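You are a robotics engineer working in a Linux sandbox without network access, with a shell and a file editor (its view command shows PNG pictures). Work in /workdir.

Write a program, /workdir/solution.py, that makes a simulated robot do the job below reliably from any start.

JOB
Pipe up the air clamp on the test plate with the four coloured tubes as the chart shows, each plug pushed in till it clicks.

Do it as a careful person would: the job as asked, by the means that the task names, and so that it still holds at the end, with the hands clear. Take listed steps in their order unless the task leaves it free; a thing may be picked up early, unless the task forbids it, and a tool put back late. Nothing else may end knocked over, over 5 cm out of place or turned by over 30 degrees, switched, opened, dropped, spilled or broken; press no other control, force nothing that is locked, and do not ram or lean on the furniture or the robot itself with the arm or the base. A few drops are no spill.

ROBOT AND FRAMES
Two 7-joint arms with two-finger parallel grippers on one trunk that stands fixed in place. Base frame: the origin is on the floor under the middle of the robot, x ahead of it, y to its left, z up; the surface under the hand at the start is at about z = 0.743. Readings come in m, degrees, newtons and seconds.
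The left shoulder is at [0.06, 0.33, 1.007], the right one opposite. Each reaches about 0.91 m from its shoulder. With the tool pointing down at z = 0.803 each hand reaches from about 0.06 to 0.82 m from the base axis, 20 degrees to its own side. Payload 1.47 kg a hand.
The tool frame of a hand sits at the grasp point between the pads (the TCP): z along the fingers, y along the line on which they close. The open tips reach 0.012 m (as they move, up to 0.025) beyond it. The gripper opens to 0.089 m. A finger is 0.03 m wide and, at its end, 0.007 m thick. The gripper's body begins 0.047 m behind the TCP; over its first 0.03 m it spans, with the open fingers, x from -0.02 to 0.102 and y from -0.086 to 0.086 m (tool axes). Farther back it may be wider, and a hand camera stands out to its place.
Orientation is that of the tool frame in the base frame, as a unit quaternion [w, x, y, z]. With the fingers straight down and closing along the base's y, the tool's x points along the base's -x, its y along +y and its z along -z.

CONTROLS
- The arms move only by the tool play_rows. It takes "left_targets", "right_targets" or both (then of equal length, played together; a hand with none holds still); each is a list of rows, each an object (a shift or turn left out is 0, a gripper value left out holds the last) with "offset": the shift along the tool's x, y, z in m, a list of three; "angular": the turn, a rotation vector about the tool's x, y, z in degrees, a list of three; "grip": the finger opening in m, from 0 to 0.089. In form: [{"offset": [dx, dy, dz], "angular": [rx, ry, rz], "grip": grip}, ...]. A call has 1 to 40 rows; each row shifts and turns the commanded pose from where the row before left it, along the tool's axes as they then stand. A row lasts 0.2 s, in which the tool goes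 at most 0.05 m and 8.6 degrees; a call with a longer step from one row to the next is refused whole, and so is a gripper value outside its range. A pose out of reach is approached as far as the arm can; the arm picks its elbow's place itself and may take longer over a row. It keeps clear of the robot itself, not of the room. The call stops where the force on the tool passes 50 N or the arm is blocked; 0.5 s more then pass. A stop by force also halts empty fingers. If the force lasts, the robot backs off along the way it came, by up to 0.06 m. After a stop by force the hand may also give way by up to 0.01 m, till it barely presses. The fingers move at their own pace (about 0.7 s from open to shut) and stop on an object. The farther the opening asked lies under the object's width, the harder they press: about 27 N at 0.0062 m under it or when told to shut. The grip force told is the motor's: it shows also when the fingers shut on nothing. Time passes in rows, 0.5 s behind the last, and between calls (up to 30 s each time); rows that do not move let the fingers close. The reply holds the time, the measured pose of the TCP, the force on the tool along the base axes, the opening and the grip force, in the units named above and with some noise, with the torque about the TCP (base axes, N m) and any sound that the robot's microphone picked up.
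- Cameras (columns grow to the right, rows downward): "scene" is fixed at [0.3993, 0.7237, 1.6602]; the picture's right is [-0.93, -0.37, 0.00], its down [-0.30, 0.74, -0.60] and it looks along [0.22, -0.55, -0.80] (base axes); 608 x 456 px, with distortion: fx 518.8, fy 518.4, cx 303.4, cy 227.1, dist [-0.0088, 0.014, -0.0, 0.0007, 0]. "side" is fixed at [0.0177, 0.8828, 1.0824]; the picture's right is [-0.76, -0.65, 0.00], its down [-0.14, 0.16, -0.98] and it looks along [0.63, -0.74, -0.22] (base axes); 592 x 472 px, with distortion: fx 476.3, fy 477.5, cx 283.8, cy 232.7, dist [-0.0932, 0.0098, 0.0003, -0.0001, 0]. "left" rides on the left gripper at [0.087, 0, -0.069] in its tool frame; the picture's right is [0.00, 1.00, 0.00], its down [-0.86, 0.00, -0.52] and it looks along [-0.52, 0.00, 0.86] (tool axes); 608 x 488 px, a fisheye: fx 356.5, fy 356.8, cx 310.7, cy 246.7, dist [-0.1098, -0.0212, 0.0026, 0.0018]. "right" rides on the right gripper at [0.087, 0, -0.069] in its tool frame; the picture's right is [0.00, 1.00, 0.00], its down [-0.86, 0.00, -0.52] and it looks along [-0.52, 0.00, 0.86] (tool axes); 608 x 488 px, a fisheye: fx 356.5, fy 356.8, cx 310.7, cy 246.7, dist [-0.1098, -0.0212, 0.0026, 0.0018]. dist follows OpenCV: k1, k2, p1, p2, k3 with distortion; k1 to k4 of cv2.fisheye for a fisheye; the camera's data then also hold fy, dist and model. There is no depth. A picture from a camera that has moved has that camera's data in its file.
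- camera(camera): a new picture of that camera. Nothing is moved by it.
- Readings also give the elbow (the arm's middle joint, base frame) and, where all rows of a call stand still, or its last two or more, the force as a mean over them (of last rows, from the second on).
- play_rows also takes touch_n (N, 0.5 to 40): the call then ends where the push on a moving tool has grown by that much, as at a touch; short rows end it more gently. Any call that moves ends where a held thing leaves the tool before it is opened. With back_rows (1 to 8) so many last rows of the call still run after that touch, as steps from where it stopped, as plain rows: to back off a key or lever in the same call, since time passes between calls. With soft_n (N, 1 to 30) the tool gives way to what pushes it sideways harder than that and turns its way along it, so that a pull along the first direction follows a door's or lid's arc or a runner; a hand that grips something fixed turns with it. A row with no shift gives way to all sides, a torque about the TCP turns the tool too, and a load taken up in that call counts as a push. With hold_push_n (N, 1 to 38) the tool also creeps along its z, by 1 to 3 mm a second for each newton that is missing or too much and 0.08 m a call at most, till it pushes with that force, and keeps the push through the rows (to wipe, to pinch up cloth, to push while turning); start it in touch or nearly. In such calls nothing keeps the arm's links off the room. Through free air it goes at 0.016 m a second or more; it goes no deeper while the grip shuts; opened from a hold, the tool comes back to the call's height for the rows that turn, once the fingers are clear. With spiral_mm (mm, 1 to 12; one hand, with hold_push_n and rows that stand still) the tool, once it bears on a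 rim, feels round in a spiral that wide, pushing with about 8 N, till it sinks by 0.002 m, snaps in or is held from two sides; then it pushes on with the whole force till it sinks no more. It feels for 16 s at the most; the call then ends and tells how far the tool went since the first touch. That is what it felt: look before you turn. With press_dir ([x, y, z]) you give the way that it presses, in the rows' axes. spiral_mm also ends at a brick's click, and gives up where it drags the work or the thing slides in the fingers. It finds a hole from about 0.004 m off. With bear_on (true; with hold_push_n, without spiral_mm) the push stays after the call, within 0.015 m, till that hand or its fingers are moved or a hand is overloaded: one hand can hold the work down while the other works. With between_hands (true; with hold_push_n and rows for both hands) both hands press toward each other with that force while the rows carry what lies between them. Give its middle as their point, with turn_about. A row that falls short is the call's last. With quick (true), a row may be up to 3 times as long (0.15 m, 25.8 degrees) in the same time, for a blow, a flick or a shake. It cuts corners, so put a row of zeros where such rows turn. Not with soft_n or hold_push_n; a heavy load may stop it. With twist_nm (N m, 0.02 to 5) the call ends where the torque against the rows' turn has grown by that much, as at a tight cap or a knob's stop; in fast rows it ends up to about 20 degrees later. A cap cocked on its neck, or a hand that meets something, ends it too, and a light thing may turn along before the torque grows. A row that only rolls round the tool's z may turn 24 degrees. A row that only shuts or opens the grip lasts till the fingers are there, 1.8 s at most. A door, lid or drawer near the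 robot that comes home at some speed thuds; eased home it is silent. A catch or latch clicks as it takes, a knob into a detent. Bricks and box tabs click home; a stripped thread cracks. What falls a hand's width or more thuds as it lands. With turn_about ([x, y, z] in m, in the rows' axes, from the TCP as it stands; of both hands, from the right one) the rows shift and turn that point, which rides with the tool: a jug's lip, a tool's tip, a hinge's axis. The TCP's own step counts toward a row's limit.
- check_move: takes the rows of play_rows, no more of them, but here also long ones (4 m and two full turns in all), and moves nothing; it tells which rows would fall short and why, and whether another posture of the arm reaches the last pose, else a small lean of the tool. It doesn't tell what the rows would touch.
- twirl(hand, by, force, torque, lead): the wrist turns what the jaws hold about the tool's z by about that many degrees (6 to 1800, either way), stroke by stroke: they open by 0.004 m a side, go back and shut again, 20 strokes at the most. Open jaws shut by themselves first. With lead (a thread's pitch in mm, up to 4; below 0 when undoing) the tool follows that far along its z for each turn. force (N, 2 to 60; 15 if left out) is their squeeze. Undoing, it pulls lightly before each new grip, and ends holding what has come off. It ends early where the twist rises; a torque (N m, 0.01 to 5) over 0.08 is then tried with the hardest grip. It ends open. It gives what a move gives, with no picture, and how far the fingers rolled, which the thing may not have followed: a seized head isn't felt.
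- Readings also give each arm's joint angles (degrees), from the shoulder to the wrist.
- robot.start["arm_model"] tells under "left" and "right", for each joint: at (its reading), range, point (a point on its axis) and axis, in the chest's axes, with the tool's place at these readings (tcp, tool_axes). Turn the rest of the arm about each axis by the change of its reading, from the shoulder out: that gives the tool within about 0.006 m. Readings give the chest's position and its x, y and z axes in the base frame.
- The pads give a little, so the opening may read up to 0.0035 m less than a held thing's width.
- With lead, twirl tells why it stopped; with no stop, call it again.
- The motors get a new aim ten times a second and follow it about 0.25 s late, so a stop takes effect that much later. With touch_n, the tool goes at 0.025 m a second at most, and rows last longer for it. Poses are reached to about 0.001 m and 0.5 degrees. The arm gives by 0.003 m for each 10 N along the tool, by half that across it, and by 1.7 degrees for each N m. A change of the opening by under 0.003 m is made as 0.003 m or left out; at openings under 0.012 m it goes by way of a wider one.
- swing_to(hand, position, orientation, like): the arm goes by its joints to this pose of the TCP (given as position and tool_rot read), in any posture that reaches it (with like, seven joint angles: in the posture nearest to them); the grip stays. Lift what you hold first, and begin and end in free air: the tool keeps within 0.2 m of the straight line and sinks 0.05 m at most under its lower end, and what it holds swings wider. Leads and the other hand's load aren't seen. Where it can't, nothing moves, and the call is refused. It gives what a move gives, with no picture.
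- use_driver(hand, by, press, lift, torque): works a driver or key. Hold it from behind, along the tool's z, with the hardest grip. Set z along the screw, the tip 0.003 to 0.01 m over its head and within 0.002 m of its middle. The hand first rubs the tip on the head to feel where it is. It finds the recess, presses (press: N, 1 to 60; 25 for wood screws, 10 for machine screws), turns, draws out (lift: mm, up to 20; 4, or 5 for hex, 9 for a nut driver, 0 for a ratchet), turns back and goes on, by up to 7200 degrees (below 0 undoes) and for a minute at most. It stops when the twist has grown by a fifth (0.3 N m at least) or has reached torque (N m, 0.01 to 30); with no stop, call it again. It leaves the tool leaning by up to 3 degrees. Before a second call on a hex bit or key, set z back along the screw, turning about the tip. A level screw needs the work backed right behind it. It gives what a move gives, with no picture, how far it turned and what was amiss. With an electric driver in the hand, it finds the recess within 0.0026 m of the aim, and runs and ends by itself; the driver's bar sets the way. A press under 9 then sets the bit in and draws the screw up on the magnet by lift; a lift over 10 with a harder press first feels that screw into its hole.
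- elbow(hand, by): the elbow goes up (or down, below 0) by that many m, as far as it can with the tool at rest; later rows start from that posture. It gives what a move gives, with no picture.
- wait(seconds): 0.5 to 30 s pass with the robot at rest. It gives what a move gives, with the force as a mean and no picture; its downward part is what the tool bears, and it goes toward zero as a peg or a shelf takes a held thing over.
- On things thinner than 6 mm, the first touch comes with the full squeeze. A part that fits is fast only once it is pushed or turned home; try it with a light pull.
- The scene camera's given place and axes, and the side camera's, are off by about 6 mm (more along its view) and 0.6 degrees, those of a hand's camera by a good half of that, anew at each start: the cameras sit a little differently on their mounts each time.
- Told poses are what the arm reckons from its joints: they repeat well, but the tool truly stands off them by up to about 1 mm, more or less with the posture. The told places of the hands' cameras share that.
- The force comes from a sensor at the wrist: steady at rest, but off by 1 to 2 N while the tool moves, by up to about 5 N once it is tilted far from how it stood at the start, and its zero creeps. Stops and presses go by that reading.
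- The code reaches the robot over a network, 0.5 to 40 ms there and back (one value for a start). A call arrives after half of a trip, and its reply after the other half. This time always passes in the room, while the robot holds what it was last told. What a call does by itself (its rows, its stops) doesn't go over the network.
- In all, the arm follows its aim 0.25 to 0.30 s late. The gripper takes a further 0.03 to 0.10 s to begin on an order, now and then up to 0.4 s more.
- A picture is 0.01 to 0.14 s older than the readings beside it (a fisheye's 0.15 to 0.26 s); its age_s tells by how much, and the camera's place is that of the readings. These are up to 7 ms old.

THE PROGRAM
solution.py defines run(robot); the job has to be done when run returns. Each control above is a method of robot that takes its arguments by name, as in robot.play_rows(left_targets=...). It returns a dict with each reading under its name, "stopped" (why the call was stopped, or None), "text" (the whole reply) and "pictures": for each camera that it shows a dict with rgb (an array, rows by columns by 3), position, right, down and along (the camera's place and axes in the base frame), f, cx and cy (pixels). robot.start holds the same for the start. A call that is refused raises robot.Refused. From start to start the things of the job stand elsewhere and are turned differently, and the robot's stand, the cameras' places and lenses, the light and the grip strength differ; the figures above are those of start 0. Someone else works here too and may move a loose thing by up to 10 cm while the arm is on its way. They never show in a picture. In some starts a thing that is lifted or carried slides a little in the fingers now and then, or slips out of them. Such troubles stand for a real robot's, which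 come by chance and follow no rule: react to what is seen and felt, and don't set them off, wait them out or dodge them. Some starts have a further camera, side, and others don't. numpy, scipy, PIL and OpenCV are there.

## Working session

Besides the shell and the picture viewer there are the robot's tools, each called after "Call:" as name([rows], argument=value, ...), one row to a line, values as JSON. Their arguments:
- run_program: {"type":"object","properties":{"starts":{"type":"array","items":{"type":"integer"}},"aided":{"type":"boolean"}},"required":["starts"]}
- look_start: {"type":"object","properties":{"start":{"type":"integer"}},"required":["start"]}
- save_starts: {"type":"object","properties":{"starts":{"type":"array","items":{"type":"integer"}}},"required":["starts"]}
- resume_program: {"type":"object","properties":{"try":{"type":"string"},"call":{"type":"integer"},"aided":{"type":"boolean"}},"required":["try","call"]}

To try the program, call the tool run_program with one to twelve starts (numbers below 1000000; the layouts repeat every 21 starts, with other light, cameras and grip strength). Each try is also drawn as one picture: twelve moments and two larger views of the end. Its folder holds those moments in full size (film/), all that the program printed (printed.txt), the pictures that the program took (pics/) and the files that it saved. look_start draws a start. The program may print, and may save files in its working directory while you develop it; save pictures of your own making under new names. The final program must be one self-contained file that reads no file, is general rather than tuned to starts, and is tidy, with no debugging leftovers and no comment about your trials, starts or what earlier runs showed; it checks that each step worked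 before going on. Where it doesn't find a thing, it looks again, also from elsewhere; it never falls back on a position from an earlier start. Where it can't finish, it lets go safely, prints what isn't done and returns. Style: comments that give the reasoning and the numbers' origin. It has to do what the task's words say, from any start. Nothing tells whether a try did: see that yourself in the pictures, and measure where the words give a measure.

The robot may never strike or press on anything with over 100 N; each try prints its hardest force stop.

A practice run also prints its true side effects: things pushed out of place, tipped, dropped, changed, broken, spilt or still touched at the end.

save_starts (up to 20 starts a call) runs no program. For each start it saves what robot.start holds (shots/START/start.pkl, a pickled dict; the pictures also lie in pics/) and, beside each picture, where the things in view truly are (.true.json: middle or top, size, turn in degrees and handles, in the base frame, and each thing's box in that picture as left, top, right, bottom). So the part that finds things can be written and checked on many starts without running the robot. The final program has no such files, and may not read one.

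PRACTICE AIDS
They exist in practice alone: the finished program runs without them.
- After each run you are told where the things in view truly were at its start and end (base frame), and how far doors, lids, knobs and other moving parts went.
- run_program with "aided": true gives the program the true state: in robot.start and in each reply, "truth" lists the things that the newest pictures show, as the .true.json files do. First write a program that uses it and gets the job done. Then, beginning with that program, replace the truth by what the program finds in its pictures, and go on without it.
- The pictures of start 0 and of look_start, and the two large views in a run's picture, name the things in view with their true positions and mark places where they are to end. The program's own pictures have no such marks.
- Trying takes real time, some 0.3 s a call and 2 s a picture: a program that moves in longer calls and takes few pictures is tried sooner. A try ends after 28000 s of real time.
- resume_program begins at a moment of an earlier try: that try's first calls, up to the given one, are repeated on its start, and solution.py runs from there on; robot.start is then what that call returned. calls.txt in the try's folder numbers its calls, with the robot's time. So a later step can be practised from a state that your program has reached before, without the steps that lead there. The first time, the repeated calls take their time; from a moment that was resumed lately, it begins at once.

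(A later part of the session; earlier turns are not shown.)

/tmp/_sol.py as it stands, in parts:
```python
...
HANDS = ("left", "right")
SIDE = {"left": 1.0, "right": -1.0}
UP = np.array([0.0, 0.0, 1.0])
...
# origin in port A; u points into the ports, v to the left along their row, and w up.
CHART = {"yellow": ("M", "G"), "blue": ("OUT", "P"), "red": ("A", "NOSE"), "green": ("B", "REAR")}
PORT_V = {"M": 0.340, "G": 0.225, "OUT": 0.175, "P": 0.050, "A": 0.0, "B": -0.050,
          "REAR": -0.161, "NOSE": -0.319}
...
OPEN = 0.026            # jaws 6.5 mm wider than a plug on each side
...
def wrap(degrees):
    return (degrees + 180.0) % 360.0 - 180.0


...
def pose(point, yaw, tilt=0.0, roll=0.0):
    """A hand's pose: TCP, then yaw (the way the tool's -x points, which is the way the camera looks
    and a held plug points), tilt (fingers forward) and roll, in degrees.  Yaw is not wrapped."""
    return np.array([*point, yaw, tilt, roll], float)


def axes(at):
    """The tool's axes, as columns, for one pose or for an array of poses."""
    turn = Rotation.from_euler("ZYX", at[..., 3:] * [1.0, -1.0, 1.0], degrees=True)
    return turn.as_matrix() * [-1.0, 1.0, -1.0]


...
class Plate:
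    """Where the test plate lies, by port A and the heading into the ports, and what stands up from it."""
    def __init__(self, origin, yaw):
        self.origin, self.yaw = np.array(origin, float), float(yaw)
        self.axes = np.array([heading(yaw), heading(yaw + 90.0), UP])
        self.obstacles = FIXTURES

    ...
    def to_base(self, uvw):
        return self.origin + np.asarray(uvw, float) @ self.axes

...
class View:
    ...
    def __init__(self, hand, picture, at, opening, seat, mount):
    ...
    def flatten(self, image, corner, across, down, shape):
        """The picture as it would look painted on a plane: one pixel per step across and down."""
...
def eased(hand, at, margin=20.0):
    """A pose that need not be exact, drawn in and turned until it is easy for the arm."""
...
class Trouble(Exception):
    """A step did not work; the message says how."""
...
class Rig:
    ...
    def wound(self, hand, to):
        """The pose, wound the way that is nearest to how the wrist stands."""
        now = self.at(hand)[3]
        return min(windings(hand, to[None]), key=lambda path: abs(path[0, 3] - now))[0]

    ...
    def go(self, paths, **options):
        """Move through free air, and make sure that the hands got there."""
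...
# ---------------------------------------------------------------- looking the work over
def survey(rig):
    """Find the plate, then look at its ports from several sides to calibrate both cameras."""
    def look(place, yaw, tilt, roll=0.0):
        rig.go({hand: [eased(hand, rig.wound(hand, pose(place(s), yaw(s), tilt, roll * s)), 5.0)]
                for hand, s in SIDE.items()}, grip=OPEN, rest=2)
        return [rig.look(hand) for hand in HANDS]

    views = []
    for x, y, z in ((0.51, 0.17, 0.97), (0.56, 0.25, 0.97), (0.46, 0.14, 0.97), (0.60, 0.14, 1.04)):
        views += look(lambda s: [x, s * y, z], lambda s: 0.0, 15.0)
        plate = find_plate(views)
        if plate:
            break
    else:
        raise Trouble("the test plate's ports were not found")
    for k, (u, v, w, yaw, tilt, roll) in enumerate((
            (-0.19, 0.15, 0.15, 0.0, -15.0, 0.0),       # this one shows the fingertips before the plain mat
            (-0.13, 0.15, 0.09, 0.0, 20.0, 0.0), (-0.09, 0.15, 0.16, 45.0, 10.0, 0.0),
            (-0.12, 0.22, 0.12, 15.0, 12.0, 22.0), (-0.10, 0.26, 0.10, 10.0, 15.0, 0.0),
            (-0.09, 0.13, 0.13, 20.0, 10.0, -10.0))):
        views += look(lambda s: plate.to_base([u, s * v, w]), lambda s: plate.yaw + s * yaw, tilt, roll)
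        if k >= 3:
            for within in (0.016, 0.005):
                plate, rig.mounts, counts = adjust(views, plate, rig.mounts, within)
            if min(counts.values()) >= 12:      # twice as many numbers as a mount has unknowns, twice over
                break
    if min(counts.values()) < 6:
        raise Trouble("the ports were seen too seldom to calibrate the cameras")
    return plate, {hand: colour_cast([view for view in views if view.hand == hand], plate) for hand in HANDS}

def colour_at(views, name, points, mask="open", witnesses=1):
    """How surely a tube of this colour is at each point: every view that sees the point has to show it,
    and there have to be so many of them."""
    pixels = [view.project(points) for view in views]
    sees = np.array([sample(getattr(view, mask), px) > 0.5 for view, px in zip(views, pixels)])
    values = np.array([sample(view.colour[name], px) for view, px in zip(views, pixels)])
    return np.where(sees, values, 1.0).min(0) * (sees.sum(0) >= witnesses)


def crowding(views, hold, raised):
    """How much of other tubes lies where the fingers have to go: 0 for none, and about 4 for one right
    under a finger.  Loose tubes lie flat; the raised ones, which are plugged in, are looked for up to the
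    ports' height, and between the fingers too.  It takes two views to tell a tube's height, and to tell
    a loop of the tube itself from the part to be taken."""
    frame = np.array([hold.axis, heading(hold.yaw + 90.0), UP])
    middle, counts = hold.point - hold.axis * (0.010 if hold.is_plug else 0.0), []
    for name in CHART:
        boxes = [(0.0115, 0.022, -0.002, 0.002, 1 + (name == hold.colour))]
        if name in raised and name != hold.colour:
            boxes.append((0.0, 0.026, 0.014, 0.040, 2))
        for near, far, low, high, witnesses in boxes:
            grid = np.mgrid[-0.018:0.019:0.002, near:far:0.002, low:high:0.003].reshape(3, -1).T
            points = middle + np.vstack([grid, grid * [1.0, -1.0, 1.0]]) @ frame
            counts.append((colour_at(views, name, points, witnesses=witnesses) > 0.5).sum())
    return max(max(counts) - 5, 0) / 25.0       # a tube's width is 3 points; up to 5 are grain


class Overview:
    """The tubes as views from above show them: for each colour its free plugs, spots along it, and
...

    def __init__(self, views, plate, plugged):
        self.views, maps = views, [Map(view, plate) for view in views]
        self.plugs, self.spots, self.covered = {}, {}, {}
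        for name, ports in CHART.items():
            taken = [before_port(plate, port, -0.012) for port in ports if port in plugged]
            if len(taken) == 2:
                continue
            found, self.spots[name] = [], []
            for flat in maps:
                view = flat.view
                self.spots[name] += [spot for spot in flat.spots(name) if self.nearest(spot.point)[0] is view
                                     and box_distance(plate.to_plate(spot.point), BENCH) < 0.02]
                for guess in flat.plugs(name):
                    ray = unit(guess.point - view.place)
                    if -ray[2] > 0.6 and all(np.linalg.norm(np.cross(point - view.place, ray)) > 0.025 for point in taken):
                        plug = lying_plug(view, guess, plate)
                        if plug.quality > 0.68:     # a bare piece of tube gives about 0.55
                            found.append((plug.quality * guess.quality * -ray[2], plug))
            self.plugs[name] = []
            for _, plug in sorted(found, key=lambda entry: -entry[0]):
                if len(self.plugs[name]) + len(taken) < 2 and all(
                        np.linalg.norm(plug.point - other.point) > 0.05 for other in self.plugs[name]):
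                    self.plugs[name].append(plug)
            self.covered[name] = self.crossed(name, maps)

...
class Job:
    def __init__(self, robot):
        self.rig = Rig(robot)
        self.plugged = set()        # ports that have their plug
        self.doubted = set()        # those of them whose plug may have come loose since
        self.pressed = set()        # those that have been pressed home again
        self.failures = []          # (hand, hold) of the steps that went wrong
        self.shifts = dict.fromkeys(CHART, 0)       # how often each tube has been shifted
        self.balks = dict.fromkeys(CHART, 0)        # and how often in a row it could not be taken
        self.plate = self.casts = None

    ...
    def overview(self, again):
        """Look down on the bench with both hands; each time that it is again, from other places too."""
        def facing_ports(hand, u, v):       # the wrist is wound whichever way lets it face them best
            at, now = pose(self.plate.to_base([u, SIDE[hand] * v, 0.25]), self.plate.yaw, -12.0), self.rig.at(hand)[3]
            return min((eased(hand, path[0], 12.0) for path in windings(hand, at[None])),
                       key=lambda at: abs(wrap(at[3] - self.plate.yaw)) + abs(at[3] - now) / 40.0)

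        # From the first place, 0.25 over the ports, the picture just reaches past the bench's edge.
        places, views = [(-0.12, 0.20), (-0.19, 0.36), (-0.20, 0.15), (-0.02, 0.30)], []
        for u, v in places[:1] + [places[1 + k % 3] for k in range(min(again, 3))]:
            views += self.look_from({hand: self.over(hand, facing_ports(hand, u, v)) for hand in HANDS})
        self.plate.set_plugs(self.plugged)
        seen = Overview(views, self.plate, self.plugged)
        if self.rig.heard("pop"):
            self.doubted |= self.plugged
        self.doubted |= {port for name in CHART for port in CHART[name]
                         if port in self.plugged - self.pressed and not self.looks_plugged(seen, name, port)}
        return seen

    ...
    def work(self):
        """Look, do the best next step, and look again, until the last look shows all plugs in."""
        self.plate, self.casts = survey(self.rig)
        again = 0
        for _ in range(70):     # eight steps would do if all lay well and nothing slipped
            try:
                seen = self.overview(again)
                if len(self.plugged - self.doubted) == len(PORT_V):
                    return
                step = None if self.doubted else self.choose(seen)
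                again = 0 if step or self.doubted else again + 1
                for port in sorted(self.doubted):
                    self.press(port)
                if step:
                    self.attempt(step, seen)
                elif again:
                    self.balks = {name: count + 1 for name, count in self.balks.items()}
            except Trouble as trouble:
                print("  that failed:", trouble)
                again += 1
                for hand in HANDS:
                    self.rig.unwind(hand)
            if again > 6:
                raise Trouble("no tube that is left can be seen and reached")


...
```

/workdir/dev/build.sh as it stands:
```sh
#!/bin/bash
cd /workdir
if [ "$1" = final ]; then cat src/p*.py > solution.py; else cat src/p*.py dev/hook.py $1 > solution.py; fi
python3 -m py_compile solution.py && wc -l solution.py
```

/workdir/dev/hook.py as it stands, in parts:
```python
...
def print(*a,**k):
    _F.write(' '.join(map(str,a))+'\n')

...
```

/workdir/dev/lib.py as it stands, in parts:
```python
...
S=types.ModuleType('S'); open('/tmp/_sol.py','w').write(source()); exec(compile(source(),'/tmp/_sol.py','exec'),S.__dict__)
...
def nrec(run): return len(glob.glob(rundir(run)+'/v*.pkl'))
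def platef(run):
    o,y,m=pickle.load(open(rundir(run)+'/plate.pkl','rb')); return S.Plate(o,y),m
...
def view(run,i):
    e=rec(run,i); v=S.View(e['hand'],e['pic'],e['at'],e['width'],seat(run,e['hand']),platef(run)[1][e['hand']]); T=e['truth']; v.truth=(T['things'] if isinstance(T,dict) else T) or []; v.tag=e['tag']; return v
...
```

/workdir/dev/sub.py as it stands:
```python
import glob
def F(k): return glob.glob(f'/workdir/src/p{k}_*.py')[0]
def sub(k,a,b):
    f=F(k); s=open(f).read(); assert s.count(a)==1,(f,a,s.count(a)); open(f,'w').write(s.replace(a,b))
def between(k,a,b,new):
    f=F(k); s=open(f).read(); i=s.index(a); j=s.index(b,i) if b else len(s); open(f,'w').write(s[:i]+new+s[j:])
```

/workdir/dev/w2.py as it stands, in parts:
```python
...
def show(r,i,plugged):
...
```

View /workdir/view/z.png

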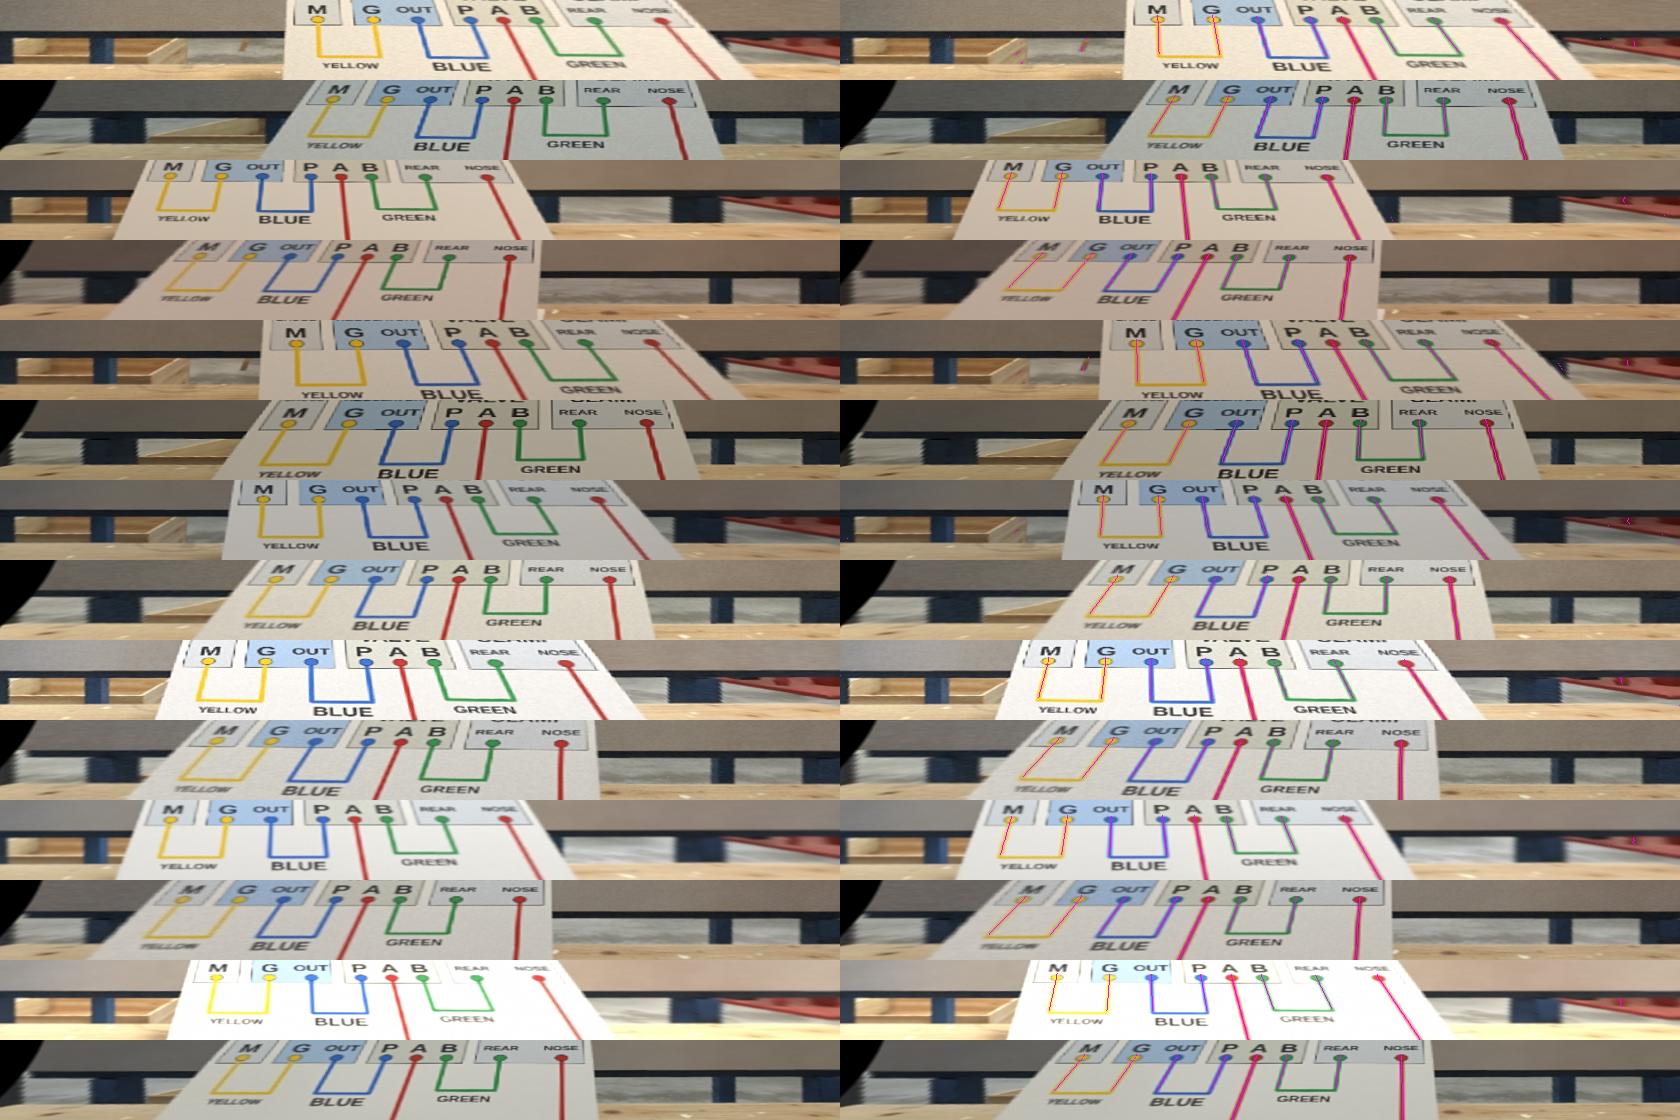

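```bash
cd /workdir && cp -r src src_bak_031 && cd dev && cat > t.py <<'E'
from sub import *
import re
sub(1,'''CHART = {"yellow": ("M", "G"), "blue": ("OUT", "P"), "red": ("A", "NOSE"), "green": ("B", "REAR")}
''','''COLOURS = {"yellow": 52.0, "blue": -145.0, "red": 5.0, "green": 135.0}     # each with its hue on the chart
''')
sub(7,'''def survey(rig):
    """Find the plate, then look at its ports from several sides to calibrate both cameras."""
    def look(place, yaw, tilt, roll=0.0):
        rig.go({hand: [eased(hand, rig.wound(hand, pose(place(s), yaw(s), tilt, roll * s)), 5.0)]
                for hand, s in SIDE.items()}, grip=OPEN, rest=2)
        return [rig.look(hand) for hand in HANDS]

    views = []
    for x, y, z in ((0.51, 0.17, 0.97), (0.56, 0.25, 0.97), (0.46, 0.14, 0.97), (0.60, 0.14, 1.04)):
        views += look(lambda s: [x, s * y, z], lambda s: 0.0, 15.0)
''','''def look_with_both(rig, frame, u, v, w, yaw, tilt, roll=0.0):
    """Pictures from this pose of the left hand, in the frame of a plate, and from its mirror image."""
    rig.go({hand: [eased(hand, rig.wound(hand, pose(frame.to_base([u, s * v, w]), frame.yaw + s * yaw, tilt, s * roll)), 5.0)]
            for hand, s in SIDE.items()}, grip=OPEN, rest=2)
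    return [rig.look(hand) for hand in HANDS]


def survey(rig):
    """Find the plate, then look at its ports from several sides to calibrate both cameras."""
    views = []
    for place in ((0.51, 0.17, 0.97), (0.56, 0.25, 0.97), (0.46, 0.14, 0.97), (0.60, 0.14, 1.04)):
        views += look_with_both(rig, Plate(np.zeros(3), 0.0), *place, 0.0, 15.0)
''')
sub(7,'for k, (u, v, w, yaw, tilt, roll) in enumerate((','for k, at in enumerate((')
sub(7,'views += look(lambda s: plate.to_base([u, s * v, w]), lambda s: plate.yaw + s * yaw, tilt, roll)','views += look_with_both(rig, plate, *at)')
sub(7,'''def colour_at(''','''def chart_lines(view, plate):
    """The chart has the ports in a row, in their order on the plate, and a line hangs from each in its
    tube's colour.  Gives the lines' colours from the left, for each level at which all eight show."""
    rgb = view.flatten(view.rgb.astype(np.float32), plate.to_base([0.22, 0.46, 0.19]),
                       -0.001 * plate.axes[1], -0.002 * UP, (100, 920))
    light = np.log(cv2.blur(rgb, (3, 3)) + 20.0)
    # A line is 5 mm wide and has the same paper 8 mm to each side.  Its tint against that paper is free
    # of the light's colour, and 0.25 to 0.9 deep; grain stays under 0.1.
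    before, after = np.roll(light, 8, 1), np.roll(light, -8, 1)
    paper = (before + after) / 2.0
    tint = (light - paper) @ np.exp(1j * np.radians([0.0, 120.0, 240.0]))
    depth = np.abs(tint)
    is_line = (depth > 0.14) & (depth == cv2.dilate(depth, np.ones((1, 11), np.uint8))) & (np.abs(before - after).max(2) < 0.12)
    levels = []
    for row in np.flatnonzero(is_line.sum(1) >= len(PORT_V)):
        white, hues = paper[row, is_line[row]].mean(1), np.angle(tint[row, is_line[row]], deg=True)
        levels.append(tuple(min(COLOURS, key=lambda name: abs(wrap(hue - COLOURS[name])))
                            for hue in hues[white > np.median(white) - 0.4]))   # the room behind is darker
    return [lines for lines in levels if all(lines.count(name) == 2 for name in COLOURS)]


def read_chart(rig, plate):
    """The two ports of each colour, once a band 25 mm high or more shows the lines and nearly all of it agrees."""
    levels = []
    for at in ((-0.04, 0.13, 0.23, 0.0, 45.0), (0.0, 0.22, 0.28, 0.0, 40.0), (-0.10, 0.13, 0.20, -10.0, 42.0)):
        levels += [lines for view in look_with_both(rig, plate, *at) for lines in chart_lines(view, plate)]
        for lines in set(levels):
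            if levels.count(lines) > max(12, 0.8 * len(levels)):
                return {name: tuple(port for port, line in zip(PORT_V, lines) if line == name) for name in COLOURS}
    raise Trouble("the chart could not be read")


def colour_at(''')
sub(7,'    for name in CHART:\n        boxes','    for name in COLOURS:\n        boxes')
sub(7,'def __init__(self, views, plate, plugged):','def __init__(self, views, plate, chart, plugged):')
sub(7,'in CHART.items():','in chart.items():')
sub(8,'dict.fromkeys(CHART, 0)       # how','dict.fromkeys(COLOURS, 0)     # how')
sub(8,'dict.fromkeys(CHART, 0)        # and','dict.fromkeys(COLOURS, 0)      # and')
sub(8,'self.plate = self.casts = None','self.plate = self.casts = self.chart = None')
sub(8,'Overview(views, self.plate, self.plugged)','Overview(views, self.plate, self.chart, self.plugged)')
sub(8,'''        self.plate, self.casts = survey(self.rig)
''','''        self.plate, self.casts = survey(self.rig)
        self.chart = read_chart(self.rig, self.plate)
        print("the chart shows", ", ".join(f"{name} from {a} to {b}" for name, (a, b) in self.chart.items()))
''')
import glob
f=glob.glob('/workdir/src/p8*')[0]; s=open(f).read()
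s=s.replace('CHART[','self.chart[').replace('in CHART ','in COLOURS ')
open(f,'w').write(s)
E
python3 t.py; grep -n "CHART" ../src/*.py; cat > ch.py <<'E'
from lib import *
import collections,time
for s in sys.argv[1:]:
    n=nrec(s); plate=platef(s)[0]; out=[]
    for i in range(n-4,n):
        t=time.time(); L=S.chart_lines(view(s,i),plate); t=time.time()-t
        out.append({''.join(c[0] for c in k):v for k,v in collections.Counter(L).items()})
    print(s,out,round(t,2))
E
python3 ch.py $(seq 252 263)
```

```text
252 [{'yybbrggr': 23}, {'yybbrggr': 33}, {'yybbrggr': 2}, {'yybbrggr': 37}] 0.01
253 [{'yybbrggr': 33}, {'yybbrggr': 32}, {'yybbrggr': 34}, {'yybbrggr': 27}] 0.01
254 [{'yybbrggr': 28}, {'yybbrggr': 31}, {'yybbrggr': 27}, {'yybbrggr': 36}] 0.01
255 [{'yybbrggr': 35}, {'yybbrggr': 33}, {'yybbrggr': 34}, {'yybbrggr': 37}] 0.01
256 [{'yybbrggr': 33}, {'yybbrggr': 33}, {'yybbrggr': 34}, {'yybbrggr': 34}] 0.01
257 [{'yybbrggr': 34}, {'yybbrggr': 33}, {'yybbrggr': 34}, {'yybbrggr': 31}] 0.01
258 [{'yybbrggr': 34}, {'yybbrggr': 30}, {'yybbrggr': 36}, {'yybbrggr': 37}] 0.01
259 [{'yybbrggr': 22}, {'yybbrggr': 31}, {'yybbrggr': 29}, {'yybbrggr': 31}] 0.01
260 [{'yybbrggr': 23}, {'yybbrggr': 31}, {'yybbrggr': 7}, {'yybbrggr': 31}] 0.01
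261 [{'yybbrggr': 32}, {'yybbrggr': 32}, {'yybbrggr': 33}, {}] 0.01
262 [{'yybbrggr': 24}, {'yybbrggr': 33}, {'yybbrggr': 33}, {'yybbrggr': 37}] 0.01
263 [{'yybbrggr': 30}, {'yybbrggr': 30}, {'yybbrggr': 31}, {'yybbrggr': 35}] 0.01
```

```bash
cd /workdir && dev/build.sh final && cp solution.py dev/final_b.py
```

```text
1564 solution.py
```

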